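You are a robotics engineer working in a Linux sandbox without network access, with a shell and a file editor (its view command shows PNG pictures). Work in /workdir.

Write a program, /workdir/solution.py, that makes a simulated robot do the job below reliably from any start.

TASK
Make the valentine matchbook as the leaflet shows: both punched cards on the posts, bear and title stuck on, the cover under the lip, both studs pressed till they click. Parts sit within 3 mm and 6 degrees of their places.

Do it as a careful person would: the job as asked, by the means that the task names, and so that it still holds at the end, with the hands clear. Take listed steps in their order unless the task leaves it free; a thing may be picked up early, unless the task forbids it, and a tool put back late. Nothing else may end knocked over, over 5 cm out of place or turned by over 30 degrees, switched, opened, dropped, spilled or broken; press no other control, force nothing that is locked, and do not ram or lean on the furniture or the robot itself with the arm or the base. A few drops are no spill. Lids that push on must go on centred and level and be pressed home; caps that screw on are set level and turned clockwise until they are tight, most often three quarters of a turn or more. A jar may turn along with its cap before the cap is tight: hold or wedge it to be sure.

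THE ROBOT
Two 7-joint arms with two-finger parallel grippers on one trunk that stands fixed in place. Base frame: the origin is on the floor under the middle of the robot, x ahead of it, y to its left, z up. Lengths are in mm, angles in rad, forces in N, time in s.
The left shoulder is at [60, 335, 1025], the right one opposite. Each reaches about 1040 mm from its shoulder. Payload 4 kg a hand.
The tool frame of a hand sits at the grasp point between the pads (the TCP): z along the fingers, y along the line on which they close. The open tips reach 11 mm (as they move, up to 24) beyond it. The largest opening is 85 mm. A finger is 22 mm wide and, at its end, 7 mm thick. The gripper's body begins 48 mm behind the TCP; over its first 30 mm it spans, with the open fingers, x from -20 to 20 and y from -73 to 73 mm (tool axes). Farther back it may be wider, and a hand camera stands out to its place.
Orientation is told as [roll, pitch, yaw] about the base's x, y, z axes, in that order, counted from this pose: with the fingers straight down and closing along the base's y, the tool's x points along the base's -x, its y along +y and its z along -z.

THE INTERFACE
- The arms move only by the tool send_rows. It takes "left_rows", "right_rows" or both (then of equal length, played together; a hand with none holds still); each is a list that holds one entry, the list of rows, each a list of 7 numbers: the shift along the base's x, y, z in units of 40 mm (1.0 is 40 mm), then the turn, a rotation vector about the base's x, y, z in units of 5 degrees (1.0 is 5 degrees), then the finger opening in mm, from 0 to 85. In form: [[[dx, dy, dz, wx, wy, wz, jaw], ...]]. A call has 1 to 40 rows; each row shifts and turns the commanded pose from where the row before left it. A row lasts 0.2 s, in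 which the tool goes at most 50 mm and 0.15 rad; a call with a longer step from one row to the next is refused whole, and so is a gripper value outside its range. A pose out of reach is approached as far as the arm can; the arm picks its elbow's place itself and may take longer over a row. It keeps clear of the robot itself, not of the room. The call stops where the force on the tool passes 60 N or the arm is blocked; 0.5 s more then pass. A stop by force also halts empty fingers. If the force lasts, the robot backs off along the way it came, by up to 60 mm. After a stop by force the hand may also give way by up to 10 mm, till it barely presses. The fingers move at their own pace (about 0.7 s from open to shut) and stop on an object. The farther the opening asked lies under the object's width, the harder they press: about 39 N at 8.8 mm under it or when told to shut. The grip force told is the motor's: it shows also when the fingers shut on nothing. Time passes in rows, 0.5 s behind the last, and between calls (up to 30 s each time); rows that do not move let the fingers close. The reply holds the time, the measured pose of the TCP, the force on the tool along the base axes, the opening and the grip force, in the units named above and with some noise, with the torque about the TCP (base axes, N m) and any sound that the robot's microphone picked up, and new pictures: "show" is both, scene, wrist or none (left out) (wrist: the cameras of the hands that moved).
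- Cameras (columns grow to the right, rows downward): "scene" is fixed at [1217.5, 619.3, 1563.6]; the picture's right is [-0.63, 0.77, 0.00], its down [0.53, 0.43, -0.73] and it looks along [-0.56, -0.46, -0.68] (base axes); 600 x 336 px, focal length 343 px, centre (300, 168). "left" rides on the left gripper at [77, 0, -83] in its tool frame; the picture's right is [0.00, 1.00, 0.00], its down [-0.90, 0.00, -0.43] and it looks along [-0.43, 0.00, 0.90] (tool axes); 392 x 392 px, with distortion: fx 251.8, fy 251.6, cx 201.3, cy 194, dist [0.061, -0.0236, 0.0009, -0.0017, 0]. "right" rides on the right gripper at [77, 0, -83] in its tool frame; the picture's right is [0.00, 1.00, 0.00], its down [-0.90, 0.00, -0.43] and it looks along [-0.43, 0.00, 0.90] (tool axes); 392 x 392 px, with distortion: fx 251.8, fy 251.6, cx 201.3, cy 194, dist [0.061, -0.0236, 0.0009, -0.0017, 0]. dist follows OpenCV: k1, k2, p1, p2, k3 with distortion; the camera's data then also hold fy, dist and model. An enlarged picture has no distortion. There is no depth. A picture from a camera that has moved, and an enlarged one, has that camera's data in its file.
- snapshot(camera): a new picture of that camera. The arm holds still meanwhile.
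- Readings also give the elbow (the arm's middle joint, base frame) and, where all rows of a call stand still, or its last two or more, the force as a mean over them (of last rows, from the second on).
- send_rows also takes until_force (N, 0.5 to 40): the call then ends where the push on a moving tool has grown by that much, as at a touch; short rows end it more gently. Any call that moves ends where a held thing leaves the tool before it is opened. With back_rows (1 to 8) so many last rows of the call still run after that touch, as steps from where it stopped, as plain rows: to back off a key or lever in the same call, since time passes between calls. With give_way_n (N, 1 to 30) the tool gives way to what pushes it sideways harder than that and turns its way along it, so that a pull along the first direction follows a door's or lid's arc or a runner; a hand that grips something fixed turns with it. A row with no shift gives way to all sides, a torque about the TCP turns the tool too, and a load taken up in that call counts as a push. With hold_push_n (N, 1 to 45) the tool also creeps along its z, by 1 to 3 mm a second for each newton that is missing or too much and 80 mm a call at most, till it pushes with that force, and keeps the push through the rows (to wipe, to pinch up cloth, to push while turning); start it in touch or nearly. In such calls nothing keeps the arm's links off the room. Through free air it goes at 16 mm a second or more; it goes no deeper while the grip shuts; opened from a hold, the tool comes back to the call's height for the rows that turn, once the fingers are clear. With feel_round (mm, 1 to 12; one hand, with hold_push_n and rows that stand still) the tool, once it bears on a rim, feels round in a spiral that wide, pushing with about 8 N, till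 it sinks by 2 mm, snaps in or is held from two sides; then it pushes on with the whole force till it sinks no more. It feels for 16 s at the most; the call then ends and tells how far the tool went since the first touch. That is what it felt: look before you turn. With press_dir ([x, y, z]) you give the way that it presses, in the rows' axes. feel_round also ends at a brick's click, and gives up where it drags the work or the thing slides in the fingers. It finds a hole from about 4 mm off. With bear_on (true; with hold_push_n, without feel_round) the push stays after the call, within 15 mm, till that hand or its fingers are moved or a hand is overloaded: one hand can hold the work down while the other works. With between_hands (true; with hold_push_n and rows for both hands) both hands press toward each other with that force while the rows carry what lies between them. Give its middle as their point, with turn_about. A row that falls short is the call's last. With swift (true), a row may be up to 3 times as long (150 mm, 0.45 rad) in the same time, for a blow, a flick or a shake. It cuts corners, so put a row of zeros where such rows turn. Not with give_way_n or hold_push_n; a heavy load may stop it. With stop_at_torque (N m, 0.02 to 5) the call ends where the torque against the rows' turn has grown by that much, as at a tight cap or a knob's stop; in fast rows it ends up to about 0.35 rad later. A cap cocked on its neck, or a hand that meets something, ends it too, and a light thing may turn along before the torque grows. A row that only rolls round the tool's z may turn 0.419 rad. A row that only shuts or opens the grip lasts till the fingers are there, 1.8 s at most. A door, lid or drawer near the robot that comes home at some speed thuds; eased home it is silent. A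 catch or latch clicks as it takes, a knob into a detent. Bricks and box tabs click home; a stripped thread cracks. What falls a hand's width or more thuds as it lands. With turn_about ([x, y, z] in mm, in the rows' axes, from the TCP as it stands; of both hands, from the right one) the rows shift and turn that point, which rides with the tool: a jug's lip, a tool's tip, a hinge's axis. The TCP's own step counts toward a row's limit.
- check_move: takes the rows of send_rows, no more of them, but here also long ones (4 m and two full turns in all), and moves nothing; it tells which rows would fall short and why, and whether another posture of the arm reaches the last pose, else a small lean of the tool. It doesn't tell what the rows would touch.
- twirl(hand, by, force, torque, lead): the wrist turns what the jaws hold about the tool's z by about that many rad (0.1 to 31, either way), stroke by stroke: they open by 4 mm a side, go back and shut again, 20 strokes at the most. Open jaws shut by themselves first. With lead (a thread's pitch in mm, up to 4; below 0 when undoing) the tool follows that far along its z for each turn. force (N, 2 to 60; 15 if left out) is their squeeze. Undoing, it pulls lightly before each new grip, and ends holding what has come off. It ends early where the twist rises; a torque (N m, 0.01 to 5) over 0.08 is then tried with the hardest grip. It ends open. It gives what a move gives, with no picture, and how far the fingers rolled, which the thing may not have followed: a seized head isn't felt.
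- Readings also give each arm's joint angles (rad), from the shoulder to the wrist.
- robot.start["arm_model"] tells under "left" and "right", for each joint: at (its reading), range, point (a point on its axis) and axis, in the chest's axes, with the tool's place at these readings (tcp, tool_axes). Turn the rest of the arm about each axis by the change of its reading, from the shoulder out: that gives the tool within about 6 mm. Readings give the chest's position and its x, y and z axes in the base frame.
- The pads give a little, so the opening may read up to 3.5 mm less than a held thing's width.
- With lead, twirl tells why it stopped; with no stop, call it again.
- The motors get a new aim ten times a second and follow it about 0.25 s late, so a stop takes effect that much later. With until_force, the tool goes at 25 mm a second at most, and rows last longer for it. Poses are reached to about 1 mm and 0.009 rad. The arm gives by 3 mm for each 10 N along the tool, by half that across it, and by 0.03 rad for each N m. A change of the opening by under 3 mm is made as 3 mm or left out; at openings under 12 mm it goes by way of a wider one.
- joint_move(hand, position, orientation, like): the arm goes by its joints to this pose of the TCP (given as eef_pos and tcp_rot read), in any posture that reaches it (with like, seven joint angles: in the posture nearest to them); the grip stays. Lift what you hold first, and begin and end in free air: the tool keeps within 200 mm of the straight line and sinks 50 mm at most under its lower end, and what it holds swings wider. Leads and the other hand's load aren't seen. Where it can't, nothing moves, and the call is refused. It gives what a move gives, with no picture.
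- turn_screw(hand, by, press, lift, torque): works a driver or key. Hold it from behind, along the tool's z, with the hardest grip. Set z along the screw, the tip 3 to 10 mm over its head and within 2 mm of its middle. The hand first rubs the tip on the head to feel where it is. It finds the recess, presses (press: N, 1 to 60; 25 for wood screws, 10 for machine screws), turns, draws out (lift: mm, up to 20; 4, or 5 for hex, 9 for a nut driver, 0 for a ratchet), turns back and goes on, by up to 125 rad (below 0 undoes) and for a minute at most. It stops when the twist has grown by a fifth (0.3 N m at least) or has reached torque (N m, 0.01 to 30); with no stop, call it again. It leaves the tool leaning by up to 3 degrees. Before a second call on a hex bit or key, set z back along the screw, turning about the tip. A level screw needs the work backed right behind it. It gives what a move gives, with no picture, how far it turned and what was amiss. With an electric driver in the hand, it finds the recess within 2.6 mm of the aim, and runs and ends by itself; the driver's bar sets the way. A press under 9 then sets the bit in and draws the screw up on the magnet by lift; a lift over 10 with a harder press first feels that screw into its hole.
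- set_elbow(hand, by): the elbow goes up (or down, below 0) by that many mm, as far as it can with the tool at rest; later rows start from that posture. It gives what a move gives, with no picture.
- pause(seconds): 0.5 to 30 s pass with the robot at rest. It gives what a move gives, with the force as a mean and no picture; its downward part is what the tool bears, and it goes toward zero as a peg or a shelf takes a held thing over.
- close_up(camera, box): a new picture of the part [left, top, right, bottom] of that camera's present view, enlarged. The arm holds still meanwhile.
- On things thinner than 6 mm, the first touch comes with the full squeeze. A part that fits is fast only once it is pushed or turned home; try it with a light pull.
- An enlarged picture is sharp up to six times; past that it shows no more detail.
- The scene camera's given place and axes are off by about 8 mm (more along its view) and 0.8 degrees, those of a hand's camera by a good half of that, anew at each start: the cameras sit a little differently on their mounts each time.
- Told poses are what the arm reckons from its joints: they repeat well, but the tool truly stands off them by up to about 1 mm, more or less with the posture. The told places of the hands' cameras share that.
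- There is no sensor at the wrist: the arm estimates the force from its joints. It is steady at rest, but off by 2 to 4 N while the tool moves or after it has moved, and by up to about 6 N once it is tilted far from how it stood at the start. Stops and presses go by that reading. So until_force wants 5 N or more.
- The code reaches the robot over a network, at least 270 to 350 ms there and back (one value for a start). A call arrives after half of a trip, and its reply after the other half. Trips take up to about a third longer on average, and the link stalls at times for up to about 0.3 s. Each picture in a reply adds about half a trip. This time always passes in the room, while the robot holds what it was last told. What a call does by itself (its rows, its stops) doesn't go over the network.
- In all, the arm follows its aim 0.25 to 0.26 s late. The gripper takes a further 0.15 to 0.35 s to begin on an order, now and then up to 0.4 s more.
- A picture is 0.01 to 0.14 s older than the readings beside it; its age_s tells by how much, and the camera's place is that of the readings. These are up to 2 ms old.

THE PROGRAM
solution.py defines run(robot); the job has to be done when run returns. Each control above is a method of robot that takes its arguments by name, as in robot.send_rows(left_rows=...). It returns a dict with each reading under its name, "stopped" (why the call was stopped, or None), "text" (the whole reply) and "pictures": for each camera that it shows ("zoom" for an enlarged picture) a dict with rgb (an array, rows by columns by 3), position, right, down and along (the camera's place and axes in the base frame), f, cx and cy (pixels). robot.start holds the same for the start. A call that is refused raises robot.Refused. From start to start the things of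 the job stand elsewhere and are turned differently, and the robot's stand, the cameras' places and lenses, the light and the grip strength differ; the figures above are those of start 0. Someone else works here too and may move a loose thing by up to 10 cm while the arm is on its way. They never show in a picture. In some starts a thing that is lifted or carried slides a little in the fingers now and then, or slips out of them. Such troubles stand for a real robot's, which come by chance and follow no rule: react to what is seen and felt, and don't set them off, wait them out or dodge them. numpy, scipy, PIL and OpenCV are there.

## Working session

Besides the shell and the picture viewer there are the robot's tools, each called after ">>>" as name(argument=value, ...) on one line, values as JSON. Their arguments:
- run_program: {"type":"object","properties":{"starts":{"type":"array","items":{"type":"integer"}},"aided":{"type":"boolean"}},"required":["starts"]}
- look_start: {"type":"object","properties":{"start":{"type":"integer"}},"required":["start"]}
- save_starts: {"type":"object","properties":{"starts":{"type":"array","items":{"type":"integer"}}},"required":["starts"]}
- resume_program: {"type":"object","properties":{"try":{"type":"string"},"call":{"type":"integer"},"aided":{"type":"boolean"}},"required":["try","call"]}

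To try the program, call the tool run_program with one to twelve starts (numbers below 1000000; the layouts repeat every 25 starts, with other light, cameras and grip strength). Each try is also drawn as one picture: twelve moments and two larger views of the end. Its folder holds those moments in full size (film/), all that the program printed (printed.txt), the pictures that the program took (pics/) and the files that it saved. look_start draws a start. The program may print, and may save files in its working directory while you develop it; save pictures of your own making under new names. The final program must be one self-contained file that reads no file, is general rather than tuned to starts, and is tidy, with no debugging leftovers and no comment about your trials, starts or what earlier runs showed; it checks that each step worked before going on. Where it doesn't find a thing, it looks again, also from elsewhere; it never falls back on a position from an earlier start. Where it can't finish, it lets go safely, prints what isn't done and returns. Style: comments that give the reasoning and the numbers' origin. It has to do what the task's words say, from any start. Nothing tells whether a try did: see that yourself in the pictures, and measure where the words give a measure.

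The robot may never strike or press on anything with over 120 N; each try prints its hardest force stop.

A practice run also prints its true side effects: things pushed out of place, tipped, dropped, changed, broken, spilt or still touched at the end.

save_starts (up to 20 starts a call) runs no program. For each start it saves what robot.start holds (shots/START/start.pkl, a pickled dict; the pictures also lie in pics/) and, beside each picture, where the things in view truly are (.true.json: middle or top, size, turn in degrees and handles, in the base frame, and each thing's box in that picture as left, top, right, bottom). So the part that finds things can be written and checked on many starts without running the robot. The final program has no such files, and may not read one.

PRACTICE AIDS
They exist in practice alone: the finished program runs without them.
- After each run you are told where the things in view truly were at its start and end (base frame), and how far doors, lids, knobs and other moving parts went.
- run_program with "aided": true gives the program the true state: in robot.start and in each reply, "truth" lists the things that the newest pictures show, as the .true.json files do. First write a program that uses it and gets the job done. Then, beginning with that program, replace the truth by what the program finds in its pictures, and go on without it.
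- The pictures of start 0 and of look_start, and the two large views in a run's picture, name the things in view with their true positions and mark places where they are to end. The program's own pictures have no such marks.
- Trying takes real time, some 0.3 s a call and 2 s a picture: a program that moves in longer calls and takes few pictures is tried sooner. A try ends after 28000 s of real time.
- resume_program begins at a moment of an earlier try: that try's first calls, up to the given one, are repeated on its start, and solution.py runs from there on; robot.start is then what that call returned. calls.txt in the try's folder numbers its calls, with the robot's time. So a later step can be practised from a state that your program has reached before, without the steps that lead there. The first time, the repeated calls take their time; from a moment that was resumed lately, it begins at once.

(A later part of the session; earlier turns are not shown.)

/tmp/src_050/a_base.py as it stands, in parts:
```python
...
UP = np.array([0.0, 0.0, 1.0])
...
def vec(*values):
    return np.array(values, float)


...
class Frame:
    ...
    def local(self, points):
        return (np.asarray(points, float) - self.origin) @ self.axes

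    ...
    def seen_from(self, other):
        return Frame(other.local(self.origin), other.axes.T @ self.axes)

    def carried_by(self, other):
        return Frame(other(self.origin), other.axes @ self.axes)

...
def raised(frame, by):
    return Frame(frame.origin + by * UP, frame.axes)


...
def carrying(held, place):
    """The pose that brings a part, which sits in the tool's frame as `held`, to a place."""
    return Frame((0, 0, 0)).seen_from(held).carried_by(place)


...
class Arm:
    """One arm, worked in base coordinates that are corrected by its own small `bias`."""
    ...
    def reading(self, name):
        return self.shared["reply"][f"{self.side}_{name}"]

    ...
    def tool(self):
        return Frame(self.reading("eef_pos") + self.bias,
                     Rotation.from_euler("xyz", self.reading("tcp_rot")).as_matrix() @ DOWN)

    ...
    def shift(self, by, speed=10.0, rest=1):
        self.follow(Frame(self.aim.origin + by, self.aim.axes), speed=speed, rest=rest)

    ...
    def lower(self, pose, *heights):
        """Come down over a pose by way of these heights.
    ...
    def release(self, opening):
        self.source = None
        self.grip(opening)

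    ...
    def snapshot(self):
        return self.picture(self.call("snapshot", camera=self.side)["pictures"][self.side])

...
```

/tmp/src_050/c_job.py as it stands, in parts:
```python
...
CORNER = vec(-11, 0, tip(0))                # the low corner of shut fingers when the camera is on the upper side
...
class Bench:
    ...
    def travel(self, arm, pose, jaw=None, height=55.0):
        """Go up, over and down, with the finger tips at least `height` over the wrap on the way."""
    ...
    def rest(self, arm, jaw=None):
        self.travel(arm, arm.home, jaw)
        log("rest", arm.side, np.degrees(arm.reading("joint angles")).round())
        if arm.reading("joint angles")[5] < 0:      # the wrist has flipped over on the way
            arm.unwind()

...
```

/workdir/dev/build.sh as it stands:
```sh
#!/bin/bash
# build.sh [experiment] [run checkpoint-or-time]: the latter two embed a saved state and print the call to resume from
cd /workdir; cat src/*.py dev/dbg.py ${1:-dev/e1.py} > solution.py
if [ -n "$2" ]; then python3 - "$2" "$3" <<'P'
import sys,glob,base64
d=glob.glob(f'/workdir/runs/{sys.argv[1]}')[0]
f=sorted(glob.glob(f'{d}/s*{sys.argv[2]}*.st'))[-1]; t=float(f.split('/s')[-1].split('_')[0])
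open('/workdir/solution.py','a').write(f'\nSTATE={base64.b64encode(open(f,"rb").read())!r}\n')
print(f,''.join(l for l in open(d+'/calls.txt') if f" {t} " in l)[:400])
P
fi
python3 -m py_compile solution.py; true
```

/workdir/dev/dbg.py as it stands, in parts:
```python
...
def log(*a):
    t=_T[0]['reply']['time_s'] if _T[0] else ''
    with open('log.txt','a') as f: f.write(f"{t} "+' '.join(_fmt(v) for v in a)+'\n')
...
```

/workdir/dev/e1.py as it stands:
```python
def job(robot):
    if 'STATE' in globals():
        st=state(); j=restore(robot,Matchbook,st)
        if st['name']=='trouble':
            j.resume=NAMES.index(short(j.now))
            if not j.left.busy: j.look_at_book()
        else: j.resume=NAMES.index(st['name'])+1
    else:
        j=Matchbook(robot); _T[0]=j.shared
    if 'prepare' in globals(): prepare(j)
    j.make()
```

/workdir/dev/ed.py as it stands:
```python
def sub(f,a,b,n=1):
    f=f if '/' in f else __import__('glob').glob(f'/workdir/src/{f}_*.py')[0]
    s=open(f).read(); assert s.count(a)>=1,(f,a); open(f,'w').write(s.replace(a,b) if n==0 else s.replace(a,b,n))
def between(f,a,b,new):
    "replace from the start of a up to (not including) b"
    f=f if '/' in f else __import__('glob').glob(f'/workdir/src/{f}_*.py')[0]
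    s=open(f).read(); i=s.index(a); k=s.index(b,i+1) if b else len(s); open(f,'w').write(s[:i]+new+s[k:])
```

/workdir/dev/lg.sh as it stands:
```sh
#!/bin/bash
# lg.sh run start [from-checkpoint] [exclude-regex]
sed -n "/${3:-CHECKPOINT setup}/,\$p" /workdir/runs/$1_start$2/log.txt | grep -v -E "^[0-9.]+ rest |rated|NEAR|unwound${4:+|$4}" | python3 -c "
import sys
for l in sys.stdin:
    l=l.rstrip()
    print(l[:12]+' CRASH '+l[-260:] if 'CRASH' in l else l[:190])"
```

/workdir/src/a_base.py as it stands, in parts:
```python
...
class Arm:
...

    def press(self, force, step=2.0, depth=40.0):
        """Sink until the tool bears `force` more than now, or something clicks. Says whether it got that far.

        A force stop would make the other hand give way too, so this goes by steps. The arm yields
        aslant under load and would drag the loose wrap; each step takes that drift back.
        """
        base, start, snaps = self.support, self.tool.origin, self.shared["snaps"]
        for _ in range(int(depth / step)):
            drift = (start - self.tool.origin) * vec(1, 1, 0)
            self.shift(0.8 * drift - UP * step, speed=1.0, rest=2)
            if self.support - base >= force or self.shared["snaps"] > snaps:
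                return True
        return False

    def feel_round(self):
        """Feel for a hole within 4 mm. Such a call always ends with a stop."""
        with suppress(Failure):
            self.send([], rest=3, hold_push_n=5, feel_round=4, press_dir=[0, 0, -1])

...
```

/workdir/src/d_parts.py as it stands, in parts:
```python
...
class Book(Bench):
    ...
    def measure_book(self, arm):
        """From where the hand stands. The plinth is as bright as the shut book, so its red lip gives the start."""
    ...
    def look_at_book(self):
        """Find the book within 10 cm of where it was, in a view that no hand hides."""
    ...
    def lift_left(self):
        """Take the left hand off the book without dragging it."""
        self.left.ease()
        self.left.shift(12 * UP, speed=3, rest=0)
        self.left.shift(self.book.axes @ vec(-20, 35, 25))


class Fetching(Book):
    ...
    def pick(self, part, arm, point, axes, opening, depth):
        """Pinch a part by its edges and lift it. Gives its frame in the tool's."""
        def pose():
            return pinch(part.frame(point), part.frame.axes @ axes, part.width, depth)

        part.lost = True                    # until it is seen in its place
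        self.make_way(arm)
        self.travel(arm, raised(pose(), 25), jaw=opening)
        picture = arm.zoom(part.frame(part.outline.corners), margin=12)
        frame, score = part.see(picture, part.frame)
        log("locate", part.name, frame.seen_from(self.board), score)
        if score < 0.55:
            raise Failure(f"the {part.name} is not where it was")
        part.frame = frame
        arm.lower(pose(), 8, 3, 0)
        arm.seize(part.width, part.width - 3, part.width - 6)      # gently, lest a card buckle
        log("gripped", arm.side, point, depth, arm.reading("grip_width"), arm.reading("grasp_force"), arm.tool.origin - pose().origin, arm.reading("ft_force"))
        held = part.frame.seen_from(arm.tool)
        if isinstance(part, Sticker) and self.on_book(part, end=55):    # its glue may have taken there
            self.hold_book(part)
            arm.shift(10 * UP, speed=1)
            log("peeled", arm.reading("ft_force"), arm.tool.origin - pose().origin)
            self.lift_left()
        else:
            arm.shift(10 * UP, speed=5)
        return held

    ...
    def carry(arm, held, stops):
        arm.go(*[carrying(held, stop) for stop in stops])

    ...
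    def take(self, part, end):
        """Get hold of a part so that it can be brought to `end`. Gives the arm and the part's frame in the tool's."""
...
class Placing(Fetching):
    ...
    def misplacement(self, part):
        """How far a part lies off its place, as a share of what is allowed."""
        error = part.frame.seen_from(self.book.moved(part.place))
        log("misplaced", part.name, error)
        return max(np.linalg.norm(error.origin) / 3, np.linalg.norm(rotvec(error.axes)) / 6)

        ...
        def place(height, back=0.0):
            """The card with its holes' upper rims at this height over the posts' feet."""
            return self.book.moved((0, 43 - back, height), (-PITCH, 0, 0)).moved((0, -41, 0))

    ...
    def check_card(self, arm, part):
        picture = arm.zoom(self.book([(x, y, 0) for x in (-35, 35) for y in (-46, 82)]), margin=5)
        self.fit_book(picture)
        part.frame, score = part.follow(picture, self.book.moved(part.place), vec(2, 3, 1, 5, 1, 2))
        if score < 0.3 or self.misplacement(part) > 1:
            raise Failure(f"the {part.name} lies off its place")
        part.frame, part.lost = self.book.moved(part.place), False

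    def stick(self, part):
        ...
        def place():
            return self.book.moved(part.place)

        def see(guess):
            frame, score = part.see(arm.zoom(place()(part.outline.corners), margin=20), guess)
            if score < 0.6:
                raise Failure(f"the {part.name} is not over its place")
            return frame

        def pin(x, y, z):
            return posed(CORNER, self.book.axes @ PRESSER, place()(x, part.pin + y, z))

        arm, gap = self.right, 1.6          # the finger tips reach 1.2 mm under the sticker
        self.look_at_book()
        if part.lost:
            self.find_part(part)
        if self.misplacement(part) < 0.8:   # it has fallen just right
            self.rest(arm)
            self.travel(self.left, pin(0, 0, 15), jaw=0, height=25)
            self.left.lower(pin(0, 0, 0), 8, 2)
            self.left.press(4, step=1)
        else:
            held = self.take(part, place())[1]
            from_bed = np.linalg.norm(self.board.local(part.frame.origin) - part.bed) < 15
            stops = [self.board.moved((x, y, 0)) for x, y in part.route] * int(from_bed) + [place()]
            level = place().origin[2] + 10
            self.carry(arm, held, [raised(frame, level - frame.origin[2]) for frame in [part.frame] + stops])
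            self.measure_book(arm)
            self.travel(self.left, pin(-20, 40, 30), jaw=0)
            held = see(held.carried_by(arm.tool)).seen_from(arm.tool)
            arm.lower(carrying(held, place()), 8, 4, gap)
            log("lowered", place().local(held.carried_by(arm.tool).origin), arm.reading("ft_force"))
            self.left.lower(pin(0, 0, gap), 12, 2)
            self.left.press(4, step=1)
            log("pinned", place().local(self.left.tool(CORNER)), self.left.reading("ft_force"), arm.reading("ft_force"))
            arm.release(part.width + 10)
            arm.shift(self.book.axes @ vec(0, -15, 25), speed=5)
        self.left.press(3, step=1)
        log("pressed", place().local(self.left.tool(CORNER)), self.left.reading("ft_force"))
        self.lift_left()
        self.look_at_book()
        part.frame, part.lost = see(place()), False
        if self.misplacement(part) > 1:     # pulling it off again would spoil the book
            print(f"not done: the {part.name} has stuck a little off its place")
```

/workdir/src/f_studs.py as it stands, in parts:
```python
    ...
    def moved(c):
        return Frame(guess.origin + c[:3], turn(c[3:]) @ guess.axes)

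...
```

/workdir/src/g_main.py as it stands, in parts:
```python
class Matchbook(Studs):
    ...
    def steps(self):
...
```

View /workdir/runs/051_start52/film.png

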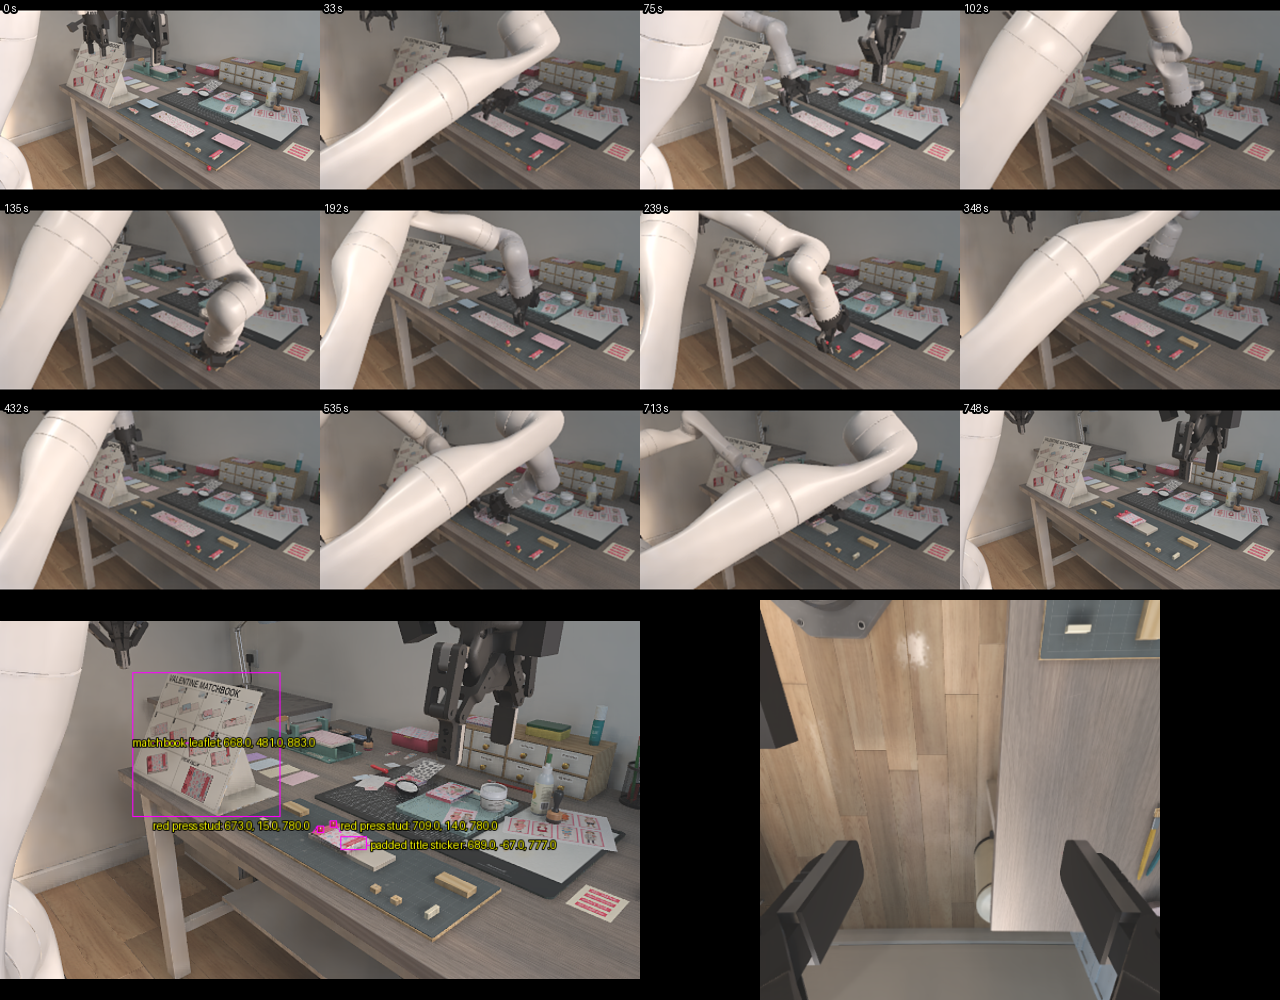

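```bash
cd /workdir; dev/lg.sh 051 52 'CHECKPOINT stud1'; dev/lg.sh 051 55 'CHECKPOINT stud2';  dev/lg.sh 051 53 'CHECKPOINT stud2'; grep -h "HINGE end" runs/04[2-9]*/log.txt runs/051*/log.txt | awk '{print $5}' | sort -n | tr '\n' ' '
```

```text
614.7 CHECKPOINT stud1
617.4 see stud [0.08, 1.28, 0.0] [-0.0, 0.0, -0.0] 0.08
634.0 held stud [0.25, 0.08, -0.0] 0.36
634.0    TRUE red press stud:[672, -10, 789] y8.0 t0 | red press stud:[709, 14, 780] y-28.0 t0
634.0 socket [-17.0, 44.2, 6.6] 0.12
634.0 lip check 0.30
639.2 over socket [0.48, 0.3, 2.7]
646.5 entered [0.66, 0.26, -1.79] [-2.1, -1.4, 4.7]
653.8    REPLY right heard: snap q [-1.0, 68.0, -39.0, 60.0, 1.0, 48.0, 77.0] tool [674.3, 10.4, 804.8]
653.8 pressed [1.21, 1.29, -2.85] [-1.7, 0.4, 13.3]
659.8 CHECKPOINT stud2
668.7 book coarse <[1.77, 1.46, 7.3] y0.10 t0.0> 0.89
668.7 book <[1.49, 2.12, -0.12] y-0.68 t0.0> 80
668.7    TRUE wrap foot fold:101.1 | wrap front cover:92.0 | wrap lip:76.7 | wrap spine:87.5 | wrap:[692, -28, 768] y179.0 t0
668.7 misplaced title <[-58.04, -232.53, -5.74] y0.64 t0.0>
673.2 locate title <[-59.74, -263.7, 3.26] y-0.05 t0.0> 0.89
688.0 gripped right [0.0, 0.0, 0.0] 3.20 55.90 19.20 [0.55, -0.37, -0.12] [-1.0, -0.8, -1.6]
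692.7 book <[1.36, 2.56, -0.37] y-0.70 t0.0> 49
704.4 lowered [-0.49, 0.22, 2.05] [0.2, -1.4, -2.2]
716.5 pinned [0.11, 2.69, 1.56] [0.4, 2.6, 7.0] [0.1, -3.7, -3.6]
725.9 pressed [-1.39, 0.29, -0.79] [-0.3, -0.2, 8.4]
738.7 book coarse <[-0.66, 0.59, 7.3] y-0.70 t0.0> 0.88
738.7 book <[0.51, 0.81, -0.03] y-0.80 t0.0> 85
738.7    TRUE wrap foot fold:101.4 | wrap front cover:110.3 | wrap lip:76.5 | wrap spine:68.8 | wrap:[691, -29, 768] y179.0 t0
738.7 misplaced title <[-1.5, -2.0, 0.0] y-0.00 t0.0>
738.7 CHECKPOINT title
738.7    TRUE red press stud:[673, 15, 780] y8.0 t0 | red press stud:[709, 14, 780] y-28.0 t0 | title sticker:[689, -67, 777] y179.0 t1
738.7    HINGE end spine 68.8 cover 110.3 foot 101.4 lip 76.5 | [691.0, -29.0, 768.0] y179.0 t0
738.7 DONE
649.8 CHECKPOINT stud2
659.9 book coarse <[-0.15, -0.85, 7.3] y-0.33 t0.0> 0.89
659.9 book <[0.05, 0.28, 0.03] y-0.44 t0.0> 80
659.9    TRUE wrap foot fold:100.9 | wrap front cover:92.9 | wrap lip:77.1 | wrap spine:86.6 | wrap:[640, -80, 768] y180.0 t0
659.9 misplaced title <[-57.37, -230.65, -5.88] y0.41 t0.0>
664.3 locate title <[-59.34, -263.92, 3.12] y-0.02 t0.0> 0.92
672.2 gripped right [0.0, 0.0, 0.0] 3.20 56.00 17.40 [0.12, -0.01, 0.11] [-2.1, -0.4, 0.1]
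677.6 book <[0.27, 1.16, 0.03] y-0.43 t0.0> 52
690.3 lowered [0.25, 0.03, 1.2] [0.7, -0.1, -0.8]
702.6 pinned [0.11, 2.56, 1.38] [-2.0, 1.9, 8.4] [0.9, -0.5, -2.0]
713.5 pressed [-0.35, 1.58, -0.75] [-0.7, -0.7, 9.4]
726.8 book coarse <[0.25, -0.84, 7.3] y-0.43 t0.0> 0.88
726.8 book <[-0.48, 0.18, 0.07] y-0.85 t0.0> 82
726.8    TRUE wrap foot fold:101.1 | wrap front cover:108.5 | wrap lip:76.8 | wrap spine:70.7 | wrap:[640, -80, 768] y179.0 t0
726.8 misplaced title <[0.5, -1.0, 0.0] y-0.00 t0.0>
726.8 CHECKPOINT title
726.8    TRUE red press stud:[622, -36, 780] y-101.0 t0 | red press stud:[658, -37, 780] y-28.0 t0 | title sticker:[640, -117, 777] y179.0 t1
726.8    HINGE end spine 70.7 cover 108.5 foot 101.1 lip 76.8 | [640.0, -80.0, 768.0] y179.0 t0
726.8 DONE
693.9 CHECKPOINT stud2
702.9 book coarse <[1.47, 2.59, 7.3] y-0.32 t0.0> 0.87
702.9 book <[1.35, 2.65, 0.05] y-0.64 t0.0> 76
702.9    TRUE wrap foot fold:101.1 | wrap front cover:90.0 | wrap lip:76.8 | wrap spine:89.6 | wrap:[692, 23, 768] y179.0 t0
702.9 misplaced title <[-58.84, -232.5, -5.82] y0.67 t0.0>
707.5 locate title <[-60.49, -264.17, 3.18] y0.03 t0.0> 0.93
718.1 gripped right [0.0, 0.0, 0.0] 3.20 56.00 19.70 [-0.04, 0.48, -0.12] [1.8, 0.7, -1.4]
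722.9 book <[1.32, 3.6, 0.18] y-0.67 t0.0> 49
734.8 lowered [-0.61, 0.54, 1.68] [2.7, 1.1, -0.7]
743.9 pinned [0.28, 2.38, 1.69] [-2.0, 1.4, 6.6] [3.0, 0.6, -2.7]
751.8 pressed [0.2, 2.67, -0.5] [-2.3, 0.0, 6.2]
764.6 book coarse <[1.3, 1.6, 7.3] y-0.67 t0.0> 0.87
764.6 book <[0.97, 2.18, 0.11] y-1.33 t0.0> 76
764.6    TRUE wrap foot fold:101.3 | wrap front cover:89.1 | wrap lip:76.6 | wrap spine:90.4 | wrap:[691, 22, 768] y179.0 t0
764.6 misplaced title <[-0.5, 1.5, 0.0] y0.00 t0.0>
764.6 CHECKPOINT title
764.6    TRUE red press stud:[674, 66, 780] y-165.0 t0 | red press stud:[710, 65, 780] y30.0 t0 | title sticker:[690, -12, 777] y179.0 t0
764.6    HINGE end spine 90.4 cover 89.1 foot 101.3 lip 76.6 | [691.0, 22.0, 768.0] y179.0 t0
764.6 DONE
68.8 70.7 77.0 78.4 80.9 81.5 82.2 82.3 83.7 85.4 85.7 86.4 86.9 87.2 87.2 87.8 89.5 90.0 90.4 
```

```bash
cd /workdir; cat > /tmp/p.py <<'P'
_send=Arm.send
def _s(arm,rows,rest=1,**o):
    _send(arm,rows,rest,**o)
    j=J[0]
    if j and 'title' in getattr(j,'now','') and j.book.local(j.left.tool(CORNER))[2]<20:
        r=arm.robot.snapshot(camera='left'); T={t['name']:t for t in r.get('truth',[])}
        g=lambda n:T.get('matchbook wrap '+n,{}).get('now')
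        log('  S',arm.side,'L',j.book.local(j.left.tool(CORNER)),'aim',j.book.local(j.left.aim(CORNER)),j.left.reading('ft_force'),'R',j.book.local(j.right.tool.origin),j.right.reading('ft_force'),'spine',g('spine'),'cover',g('front cover'),T.get('padded title sticker',{}).get('centre'))
Arm.send=_s
J=[None]
def prepare(j): J[0]=j
P
cat /tmp/p.py dev/e1.py > dev/e6.py; dev/build.sh dev/e6.py 051_start52 stud2
```

```text
/workdir/runs/051_start52/s0659.8_stud2.st 331 659.8 s send_rows
```

>>> resume_program(try="runs/051_start52", call=331, aided=true)

```text
start 52: the program ran to its end; ended at 748 s after 57 calls; force stops 0; side effects: none; picture: runs/052_start52/film.png
truly, at the start (base frame, mm): blue punched card middle [725.0, 155.0, 771.0], turned 178.0 degrees; pink punched card middle [725.0, -275.0, 771.0], turned -178.0 degrees; padded bear sticker middle [630.0, 139.0, 771.0], turned -180.0 degrees; padded title sticker middle [630.0, -295.0, 771.0], turned -180.0 degrees; red press stud middle [571.0, -313.0, 758.0], turned -37.0 degrees; red press stud middle [774.0, -146.0, 766.0], turned -28.0 degrees; matchbook wrap lip middle [690.0, 41.0, 768.0], turned to 0.0 degrees (shut 90.0, open 0.0); matchbook wrap foot fold middle [690.0, 26.0, 768.0], turned to 0.0 degrees (shut 90.0, open 0.0); matchbook wrap middle [690.0, -30.0, 768.0], turned -180.0 degrees; matchbook leaflet middle [668.0, 481.0, 883.0], turned -88.0 degrees; grey project board middle [685.0, -60.0, 760.0], turned -90.0 degrees; matchbook wrap spine middle [690.0, -85.0, 768.0], turned to -0.0 degrees (shut 90.0, open 0.0)
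truly, at the end (base frame, mm): padded title sticker middle [691.0, -64.0, 777.0], turned 179.0 degrees; red press stud middle [674.0, 15.0, 780.0], turned 8.0 degrees; red press stud middle [710.0, 15.0, 780.0], turned -28.0 degrees; matchbook leaflet middle [668.0, 481.0, 883.0], turned -88.0 degrees
truly, parts that move: matchbook wrap lip turns from 90 (shut) to 0 (open) degrees: 0 at the start, 0 to 84.9 on the way, 76.5 at the end; matchbook wrap foot fold turns from 90 (shut) to 0 (open) degrees: 0 at the start, 0 to 113 on the way, 101.4 at the end; matchbook wrap spine turns from 90 (shut) to 0 (open) degrees: -0 at the start, -1.7 to 118.7 on the way, 82.8 at the end; matchbook wrap front cover turns from 90 (shut) to 0 (open) degrees: -0 at the start, -0 to 98.8 on the way, 96.6 at the end; punch lever turns from 0 (shut) to 13 (open) degrees: -0 at the start, -0 to -0 on the way, -0 at the end; heart matchbook cover turns from 0 (shut) to 165 (open) degrees: -0 at the start, -0 to -0 on the way, -0 at the end
```

```bash
cd /workdir; grep -E " S |pinned|pressed|lowered|misplaced" runs/052_start52/log.txt | cut -c1-230
```

```text
668.7 misplaced title <[-57.87, -232.27, -5.74] y0.65 t0.0>
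700.1 lowered [0.19, -0.27, 1.43] [-1.3, 0.2, -2.2]
704.4   S left L [-0.08, -32.54, 12.46] aim [-0.0, -32.0, 12.6] [0.0, 0.8, 2.4] R [0.04, -40.79, 29.26] [-0.8, 0.3, -2.0] spine 87.60 cover 92.00 [691.0, -64.0, 779.0]
706.4   S left L [-0.08, -32.24, 11.26] aim [-0.0, -32.0, 11.6] [-0.1, 0.0, 3.1] R [0.04, -40.79, 29.26] [-1.0, 0.2, -2.0] spine 87.60 cover 92.00 [691.0, -64.0, 779.0]
708.4   S left L [-0.0, -32.28, 10.77] aim [0.0, -32.24, 10.6] [0.3, -0.1, 3.9] R [0.04, -40.79, 28.96] [-0.4, -0.4, -2.7] spine 87.60 cover 92.00 [691.0, -64.0, 779.0]
710.5   S left L [0.1, -32.18, 10.47] aim [-0.07, -32.48, 9.6] [0.1, -0.1, 5.4] R [0.04, -40.69, 28.66] [-0.6, -0.4, -3.9] spine 88.10 cover 92.70 [691.0, -64.0, 778.0]
712.6   S left L [0.24, -32.2, 10.31] aim [-0.23, -32.8, 8.6] [-0.4, 0.1, 6.8] R [0.04, -40.99, 28.56] [-0.4, -0.8, -4.8] spine 87.80 cover 93.00 [691.0, -64.0, 778.0]
712.6 pinned [0.24, 2.8, 1.31] [-0.4, 0.1, 6.8] [-0.4, -0.8, -4.8]
715.3   S right L [0.19, -31.87, 8.87] aim [-0.23, -32.8, 8.6] [0.3, 1.6, 3.0] R [0.14, -40.59, 29.46] [0.2, -0.9, -3.0] spine 85.60 cover 95.10 [691.0, -64.0, 777.0]
718.0   S right L [0.2, -31.97, 8.97] aim [-0.23, -32.8, 8.6] [0.4, 1.4, 3.0] R [0.32, -55.79, 54.96] [0.1, 0.2, -1.7] spine 85.50 cover 95.20 [691.0, -64.0, 777.0]
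720.1   S left L [-0.0, -32.68, 8.77] aim [-0.23, -32.8, 7.6] [0.7, 1.5, 4.2] R [0.22, -55.69, 54.66] [0.1, 0.1, -1.6] spine 83.20 cover 97.60 [691.0, -64.0, 777.0]
722.3   S left L [-0.06, -32.81, 8.71] aim [-0.08, -32.24, 6.6] [0.0, 1.2, 5.5] R [0.22, -55.69, 54.66] [0.1, 0.2, -1.7] spine 82.00 cover 98.80 [691.0, -64.0, 777.0]
724.3   S left L [0.06, -32.67, 8.55] aim [0.16, -31.6, 5.6] [0.7, 0.6, 6.6] R [0.22, -55.69, 54.66] [0.0, 0.2, -1.8] spine 82.90 cover 97.90 [691.0, -64.0, 777.0]
724.3 pressed [0.06, 2.33, -0.45] [0.7, 0.6, 6.6]
726.2   S left L [-0.14, -32.47, 8.85] aim [0.06, -32.67, 8.55] [0.4, 1.4, 3.1] R [0.22, -55.69, 54.66] [0.1, 0.1, -1.6] spine 82.80 cover 97.90 [691.0, -64.0, 777.0]
737.8 misplaced title <[0.0, 0.0, 0.0] y-0.00 t0.0>
```

```bash
cd /workdir; python3 - <<'P'
import sys; sys.path.insert(0,'dev')
from ed import *
between('a','    def press(self, force','    def feel_round','''    def steer(self, spot, sink=0.0):
        """The arm yields aslant under load and drags what it bears on. This step takes that drift from a spot back."""
        self.shift(0.8 * (spot - self.tool.origin) * vec(1, 1, 0) - UP * sink, speed=1.0, rest=2)

    def press(self, force, step=2.0, depth=40.0):
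        """Sink until the tool bears `force` more than now, or something clicks. Says whether it got that far.

        A force stop would make the other hand give way too, so this goes by steps.
        """
        base, spot, snaps = self.support, self.tool.origin, self.shared["snaps"]
        for _ in range(int(depth / step)):
            self.steer(spot, step)
            if self.support - base >= force or self.shared["snaps"] > snaps:
                return True
        return False

''')
between('d','        if self.misplacement(part) < 0.8:','        self.lift_left()\n        self.look_at_book()\n        part.frame, part.lost = see','''        if self.misplacement(part) < 0.8:   # it has fallen just right
            self.rest(arm)
            self.travel(self.left, pin(0, 0, 15), jaw=0, height=25)
            self.left.lower(pin(0, 0, 0), 8, 2)
        else:
            held = self.take(part, place())[1]
            from_bed = np.linalg.norm(self.board.local(part.frame.origin) - part.bed) < 15
            stops = [self.board.moved((x, y, 0)) for x, y in part.route] * int(from_bed) + [place()]
            level = place().origin[2] + 10
            self.carry(arm, held, [raised(frame, level - frame.origin[2]) for frame in [part.frame] + stops])
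            self.measure_book(arm)
            self.travel(self.left, pin(-20, 40, 30), jaw=0)
            held = see(held.carried_by(arm.tool)).seen_from(arm.tool)
            arm.lower(carrying(held, place()), 8, 4, gap)
            log("lowered", place().local(held.carried_by(arm.tool).origin), arm.reading("ft_force"))
            self.left.lower(pin(0, 0, gap), 12, 2)
        self.left.press(4, step=1)
        log("pinned", place().local(self.left.tool(CORNER)), self.left.reading("ft_force"), arm.reading("ft_force"))
        spot = self.left.tool.origin
        if arm.source is not None:
            arm.release(part.width + 10)
            arm.shift(self.book.axes @ vec(0, -15, 25), speed=5)
        self.left.steer(spot)
        self.left.press(3, step=1)
        for _ in range(4):                  # the cover goes along with the finger, and each millimetre skews its spine by 8 degrees
            if np.linalg.norm((self.left.tool.origin - spot)[:2]) > 0.4:
                self.left.steer(spot)
        log("pressed", place().local(self.left.tool(CORNER)), self.left.reading("ft_force"))
''')
sub('d','vec(2, 3, 1, 5, 1, 2))','vec(2, 3, 0.3, 1, 0.3, 2))')
P
sed -n '/    def stick/,$p' src/d_parts.py; dev/build.sh dev/e6.py 051_start52 stud2; dev/lg.sh 051 56 'CHECKPOINT parts' | head -40; dev/lg.sh 051 53 'CHECKPOINT parts' | head -30
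```

```text
    def stick(self, part):
        """The right hand brings a sticker. Its glue clings to fingers, so the left pins it down before they open."""
        def place():
            return self.book.moved(part.place)

        def see(guess):
            frame, score = part.see(arm.zoom(place()(part.outline.corners), margin=20), guess)
            if score < 0.6:
                raise Failure(f"the {part.name} is not over its place")
            return frame

        def pin(x, y, z):
            return posed(CORNER, self.book.axes @ PRESSER, place()(x, part.pin + y, z))

        arm, gap = self.right, 1.6          # the finger tips reach 1.2 mm under the sticker
        self.look_at_book()
        if part.lost:
            self.find_part(part)
        if self.misplacement(part) < 0.8:   # it has fallen just right
            self.rest(arm)
            self.travel(self.left, pin(0, 0, 15), jaw=0, height=25)
            self.left.lower(pin(0, 0, 0), 8, 2)
        else:
            held = self.take(part, place())[1]
            from_bed = np.linalg.norm(self.board.local(part.frame.origin) - part.bed) < 15
            stops = [self.board.moved((x, y, 0)) for x, y in part.route] * int(from_bed) + [place()]
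            level = place().origin[2] + 10
            self.carry(arm, held, [raised(frame, level - frame.origin[2]) for frame in [part.frame] + stops])
            self.measure_book(arm)
            self.travel(self.left, pin(-20, 40, 30), jaw=0)
            held = see(held.carried_by(arm.tool)).seen_from(arm.tool)
            arm.lower(carrying(held, place()), 8, 4, gap)
            log("lowered", place().local(held.carried_by(arm.tool).origin), arm.reading("ft_force"))
            self.left.lower(pin(0, 0, gap), 12, 2)
        self.left.press(4, step=1)
        log("pinned", place().local(self.left.tool(CORNER)), self.left.reading("ft_force"), arm.reading("ft_force"))
        spot = self.left.tool.origin
        if arm.source is not None:
            arm.release(part.width + 10)
            arm.shift(self.book.axes @ vec(0, -15, 25), speed=5)
        self.left.steer(spot)
        self.left.press(3, step=1)
        for _ in range(4):                  # the cover goes along with the finger, and each millimetre skews its spine by 8 degrees
            if np.linalg.norm((self.left.tool.origin - spot)[:2]) > 0.4:
                self.left.steer(spot)
        log("pressed", place().local(self.left.tool(CORNER)), self.left.reading("ft_force"))
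        self.lift_left()
        self.look_at_book()
        part.frame, part.lost = see(place()), False
        if self.misplacement(part) > 1:     # pulling it off again would spoil the book
            print(f"not done: the {part.name} has stuck a little off its place")
/workdir/runs/051_start52/s0659.8_stud2.st 331 659.8 s send_rows

124.4 CHECKPOINT parts
133.7 strays [65.88, 21.89, -2.0] [95.09, -183.24, -2.0] [-75.47, -266.93, -2.0]
139.3 TROUBLE no stud is to be seen where one should be
139.3    TRUE red press stud:[762, -36, 764] y-3.0 t42 | red press stud:[783, -214, 766] y63.0 t0
151.2 strays [95.12, -183.58, -2.0] [-75.03, -267.12, -2.0] [71.81, -5.37, -2.0]
161.6 stud [92.85, -183.57, 0.0] [-0.0, 0.0, 1.0] error 0.15 ground -11.18
161.6 plan right [34.77, -9.31, -104.99] [36.0, 0.01, -89.99] [-75.0, -160.0, 5.5]
165.1 see stud [0.41, -0.13, 0.0] [0.0, 0.0, 0.0] 0.10
181.4 held stud [0.16, -0.02, -0.0] 0.69
181.4    TRUE red press stud:[615, -215, 780] y79.0 t5
181.4 holder <[-74.95, -159.69, -3.11] y-0.06 t0.0> 1.00
194.1 in holder 4.35 [-3.2, -2.4, 9.4]
199.9    TRUE red press stud:[615, -190, 770] y80.0 t0 | red press stud:[763, -36, 764] y-3.0 t42
208.8 stud [-75.01, -160.01, 4.3] [-0.0, 0.0, 1.0] error 0.16 ground -7.23
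216.3 strays [-75.62, -267.3, -2.0] [72.18, -5.68, -2.0]
222.3 TROUBLE no stud is to be seen where one should be
222.3    TRUE red press stud:[615, -190, 770] y80.0 t0 | red press stud:[763, -36, 764] y-3.0 t42
234.7 strays [-75.39, -267.27, -2.0] [72.07, -5.74, -2.0]
244.7 stud [73.03, -6.77, -2.35] [0.14, -0.67, 0.73] error 0.17 ground -11.61
244.7 plan left [-39.18, -8.04, 101.59] [-7.0, -0.0, 270.01] [-68.0, -70.0, -4.0]
254.9 see stud [0.87, -0.17, -0.0] [-0.0, 0.0, 1.79] 0.17
295.8 stud [-68.14, -71.48, -4.0] [-0.02, 1.0, -0.0] error 0.20 ground -11.10
295.8 plan left [-59.99, -1.09, 91.05] [-28.98, -7.77, 285.01] [-75.0, -205.0, 5.5]
305.5 see stud [1.08, -0.56, -0.0] [-0.0, -0.0, 0.81] 0.25
324.1    TRUE red press stud:[615, -190, 770] y80.0 t0 | red press stud:[621, -260, 780] y10.0 t1
324.1 holder <[-74.48, -204.73, -2.62] y-0.14 t0.0> 0.93
336.6 in holder 4.51 [1.0, 4.9, 6.5]
342.3    TRUE red press stud:[615, -190, 770] y80.0 t0 | red press stud:[616, -235, 770] y8.0 t0
361.2 stud [-74.39, -204.67, 4.3] [0.0, 0.0, 1.0] error 0.17 ground -7.97
368.9 strays [-75.64, -267.17, -2.0]
368.9 CHECKPOINT parked
382.2 card <[0.28, 0.94, 0.23] y0.02 t0.6> [-0.14, 0.56, 0.02] 1.00
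382.2 locate blue card <[35.56, 185.16, 1.94] y-2.06 t0.2> 0.95
389.8 gripped left [0.0, -20.0, 0.0] 3.80 58.10 19.30 [0.42, 0.01, 0.4] [-1.0, 0.0, 0.5]
393.9 card <[0.06, -0.09, -0.18] y0.14 t0.3> [0.01, -0.34, 0.14] 0.79
398.2 book <[-0.3, -0.1, -0.16] y0.02 t0.1> 140
398.2 socket [17.9, 43.1, 6.6] 0.05
398.2 socket [-17.9, 43.0, 6.6] 0.07
398.2 card <[0.16, -0.25, 0.04] y-0.15 t0.1> [0.04, 0.12, -0.15] 0.69
404.1 above [0.38, 43.75, 8.24]
111.8 CHECKPOINT parts
121.1 strays [-70.84, 39.29, -2.0] [59.0, -77.26, -2.0] [-76.3, -267.27, -2.0]
131.1 stud [-71.99, 40.53, 0.0] [-0.0, 0.0, 1.0] error 0.13 ground -11.50
131.1 plan right [36.0, 0.1, -89.84] [36.0, 0.1, -89.84] [-75.0, -160.0, 5.5]
134.9 see stud [0.14, 0.26, 0.0] [0.0, 0.0, -0.0] 0.12
152.3 held stud [-0.05, 0.25, -0.0] 0.61
152.3    TRUE red press stud:[616, -165, 779] y-164.0 t4 | red press stud:[748, -58, 766] y66.0 t0
152.3 holder <[-75.63, -158.91, -2.68] y-0.15 t0.0> 1.00
165.2 in holder 4.58 [1.4, -1.5, 7.5]
170.7    TRUE red press stud:[615, -140, 770] y-164.0 t0 | red press stud:[748, -58, 766] y66.0 t0
179.8 stud [-75.84, -159.3, 4.3] [-0.0, 0.0, 1.0] error 0.15 ground -7.68
187.2 strays [59.03, -77.43, -2.0] [-76.1, -267.04, -2.0]
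192.9 TROUBLE no stud is to be seen where one should be
192.9    TRUE red press stud:[615, -140, 770] y-164.0 t0 | red press stud:[759, -134, 765] y-48.0 t90
204.9 strays [65.05, -155.05, -2.0] [-76.36, -266.93, -2.0]
215.1 stud [66.51, -154.79, -4.0] [-0.75, -0.67, 0.0] error 0.17 ground -11.14
215.1 plan right [39.98, -44.74, -138.22] [-29.0, 7.69, -104.84] [-75.0, -205.0, 5.5]
219.6 see stud [0.4, 0.33, -0.0] [-0.0, -0.0, 0.38] 0.11
236.1    TRUE red press stud:[610, -207, 780] y32.0 t1 | red press stud:[615, -140, 770] y-164.0 t0
236.1 holder <[-75.77, -205.17, -2.53] y0.04 t0.0> 0.89
247.0 in holder 3.98 [-3.0, 1.5, 4.2]
252.6    TRUE red press stud:[615, -140, 770] y-164.0 t0 | red press stud:[615, -185, 770] y31.0 t0
262.7 stud [-75.78, -203.87, 4.3] [-0.0, 0.0, 1.0] error 0.17 ground -7.62
270.2 strays
270.2 CHECKPOINT parked
283.8 card <[0.3, -0.06, 0.02] y-0.09 t0.4> [0.15, 0.41, -0.09] 1.00
283.8 locate blue card <[35.89, 185.11, 1.61] y-2.19 t0.2> 0.95
293.2 gripped left [0.0, -10.0, 0.0] 3.80 58.00 19.60 [0.33, 0.64, 0.14] [2.2, 2.1, 2.3]
297.3 card <[0.3, 0.15, -0.1] y0.00 t0.2> [0.18, 0.16, 0.0] 0.84
301.3 book <[0.01, 0.01, -0.66] y-0.12 t0.0> 61
```

>>> resume_program(try="runs/051_start52", call=331, aided=true)

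```text
start 52: the program ran to its end; ended at 764 s after 67 calls; force stops 0; side effects: none; picture: runs/053_start52/film.png
truly, at the start (base frame, mm): blue punched card middle [725.0, 155.0, 771.0], turned 178.0 degrees; pink punched card middle [725.0, -275.0, 771.0], turned -178.0 degrees; padded bear sticker middle [630.0, 139.0, 771.0], turned -180.0 degrees; padded title sticker middle [630.0, -295.0, 771.0], turned -180.0 degrees; red press stud middle [571.0, -313.0, 758.0], turned -37.0 degrees; red press stud middle [774.0, -146.0, 766.0], turned -28.0 degrees; matchbook wrap lip middle [690.0, 41.0, 768.0], turned to 0.0 degrees (shut 90.0, open 0.0); matchbook wrap foot fold middle [690.0, 26.0, 768.0], turned to 0.0 degrees (shut 90.0, open 0.0); matchbook wrap middle [690.0, -30.0, 768.0], turned -180.0 degrees; matchbook leaflet middle [668.0, 481.0, 883.0], turned -88.0 degrees; grey project board middle [685.0, -60.0, 760.0], turned -90.0 degrees; matchbook wrap spine middle [690.0, -85.0, 768.0], turned to -0.0 degrees (shut 90.0, open 0.0)
truly, at the end (base frame, mm): padded title sticker middle [692.0, -63.0, 777.0], turned 180.0 degrees; red press stud middle [675.0, 16.0, 780.0], turned 8.0 degrees; red press stud middle [711.0, 16.0, 780.0], turned -28.0 degrees; matchbook leaflet middle [668.0, 481.0, 883.0], turned -88.0 degrees
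truly, parts that move: matchbook wrap lip turns from 90 (shut) to 0 (open) degrees: 0 at the start, 0 to 76.7 on the way, 76.5 at the end; matchbook wrap foot fold turns from 90 (shut) to 0 (open) degrees: 0 at the start, 0 to 101.4 on the way, 101.4 at the end; matchbook wrap spine turns from 90 (shut) to 0 (open) degrees: -0 at the start, -0 to 87.9 on the way, 84.4 at the end; matchbook wrap front cover turns from 90 (shut) to 0 (open) degrees: 92 at the start, 91.9 to 97.7 on the way, 95 at the end; heart matchbook cover turns from 0 (shut) to 165 (open) degrees: -0 at the start, -0 to -0 on the way, -0 at the end
```

```bash
cd /workdir; grep -E " S |pinned|pressed|lowered|misplaced|HINGE" runs/053_start52/log.txt | cut -c1-230
```

```text
668.7 misplaced title <[-57.84, -232.35, -5.74] y0.65 t0.0>
704.2 lowered [-0.11, -0.0, 1.59] [-0.4, -0.4, -1.4]
708.5   S left L [-0.37, -31.67, 13.2] aim [-0.0, -32.0, 12.6] [-1.1, 0.3, 2.3] R [-0.33, -41.51, 29.26] [-0.3, -0.1, -1.2] spine 87.60 cover 91.90 [691.0, -64.0, 778.0]
710.5   S left L [-0.38, -31.47, 11.9] aim [-0.0, -32.0, 11.6] [-0.8, 0.3, 2.1] R [-0.33, -41.51, 29.26] [-0.4, 0.0, -1.3] spine 87.60 cover 91.90 [691.0, -64.0, 778.0]
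712.7   S left L [0.54, -32.36, 11.4] aim [0.0, -32.16, 10.6] [-0.3, 1.0, 1.0] R [-0.33, -41.51, 29.26] [-0.4, 0.0, -1.4] spine 87.60 cover 91.90 [691.0, -64.0, 778.0]
714.8   S left L [-0.28, -31.27, 10.3] aim [-0.73, -31.61, 9.6] [0.3, 1.5, 0.9] R [-0.33, -41.51, 29.26] [-0.3, -0.2, -1.3] spine 87.60 cover 91.90 [691.0, -64.0, 778.0]
716.8   S left L [-0.53, -32.05, 9.7] aim [-0.8, -31.93, 8.6] [0.6, 1.8, 2.5] R [-0.52, -41.71, 28.76] [-1.0, -0.9, -2.5] spine 87.60 cover 93.00 [691.0, -64.0, 777.0]
718.9   S left L [-0.53, -32.01, 9.43] aim [-0.65, -31.61, 7.6] [-0.1, 1.8, 4.8] R [-0.33, -41.31, 28.86] [-0.8, -0.9, -3.6] spine 87.70 cover 93.10 [691.0, -64.0, 777.0]
721.0   S left L [-0.23, -31.82, 9.44] aim [-0.49, -31.37, 6.6] [-0.6, 1.4, 5.0] R [-0.13, -41.21, 28.86] [-0.1, -0.6, -4.1] spine 87.90 cover 92.90 [691.0, -64.0, 777.0]
723.3   S left L [-0.27, -31.92, 9.26] aim [-0.57, -31.29, 5.6] [-0.7, 2.0, 6.3] R [-0.13, -41.31, 28.76] [0.3, -0.7, -4.2] spine 87.10 cover 93.70 [691.0, -64.0, 777.0]
723.3 pinned [-0.27, 3.08, 0.26] [-0.7, 2.0, 6.3] [0.3, -0.7, -4.2]
726.0   S right L [-0.22, -32.32, 8.44] aim [-0.57, -31.29, 5.6] [0.7, 1.6, 5.1] R [-0.13, -41.21, 29.56] [-0.4, -0.3, -2.0] spine 85.50 cover 95.30 [691.0, -64.0, 777.0]
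728.6   S right L [-0.12, -32.42, 8.44] aim [-0.57, -31.29, 5.6] [0.7, 1.5, 5.1] R [0.26, -56.5, 54.56] [1.0, 0.0, -3.4] spine 85.30 cover 95.50 [691.0, -64.0, 777.0]
730.5   S left L [-0.2, -32.06, 8.47] aim [-0.73, -30.89, 5.6] [1.0, 0.6, 5.8] R [0.26, -56.4, 54.36] [1.0, 0.1, -3.3] spine 87.30 cover 93.60 [691.0, -64.0, 777.0]
732.6   S left L [-0.21, -31.86, 8.47] aim [-0.73, -30.89, 4.6] [0.8, 1.0, 5.8] R [0.26, -56.4, 54.36] [1.1, -0.1, -3.4] spine 87.50 cover 93.30 [691.0, -64.0, 777.0]
734.7   S left L [0.03, -32.24, 8.27] aim [-0.73, -31.05, 3.6] [0.4, 1.5, 7.0] R [0.26, -56.4, 54.36] [1.1, 0.1, -3.4] spine 84.30 cover 96.50 [692.0, -64.0, 777.0]
736.9   S left L [-0.02, -32.26, 8.21] aim [-0.89, -30.89, 2.6] [0.9, 1.3, 8.4] R [0.26, -56.4, 54.46] [1.1, 0.2, -3.5] spine 84.20 cover 96.70 [692.0, -64.0, 777.0]
739.0   S left L [0.18, -32.31, 8.14] aim [-0.98, -30.73, 1.6] [0.2, 0.8, 10.0] R [0.16, -56.41, 54.46] [1.0, 0.2, -3.4] spine 83.50 cover 97.40 [692.0, -64.0, 777.0]
740.8   S left L [0.14, -32.0, 8.15] aim [-1.3, -30.5, 1.6] [1.8, 0.1, 9.4] R [0.26, -56.4, 54.46] [0.9, 0.1, -3.4] spine 83.90 cover 97.00 [692.0, -64.0, 777.0]
740.8 pressed [0.14, 3.0, -0.85] [1.8, 0.1, 9.4]
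743.1   S left L [-0.13, -31.84, 8.95] aim [0.14, -32.0, 8.15] [0.1, 0.4, 4.2] R [0.36, -56.4, 54.36] [1.0, 0.0, -3.4] spine 83.60 cover 97.20 [692.0, -63.0, 777.0]
754.6 misplaced title <[0.0, -0.5, 0.0] y-0.00 t0.0>
754.6    HINGE end spine 84.4 cover 95.0 foot 101.4 lip 76.5 | [692.0, -27.0, 768.0] y179.0 t0
```

```bash
cd /workdir; dev/build.sh dev/e4.py; grep -c "speed in(35,12)" solution.py
```

```text
1
```

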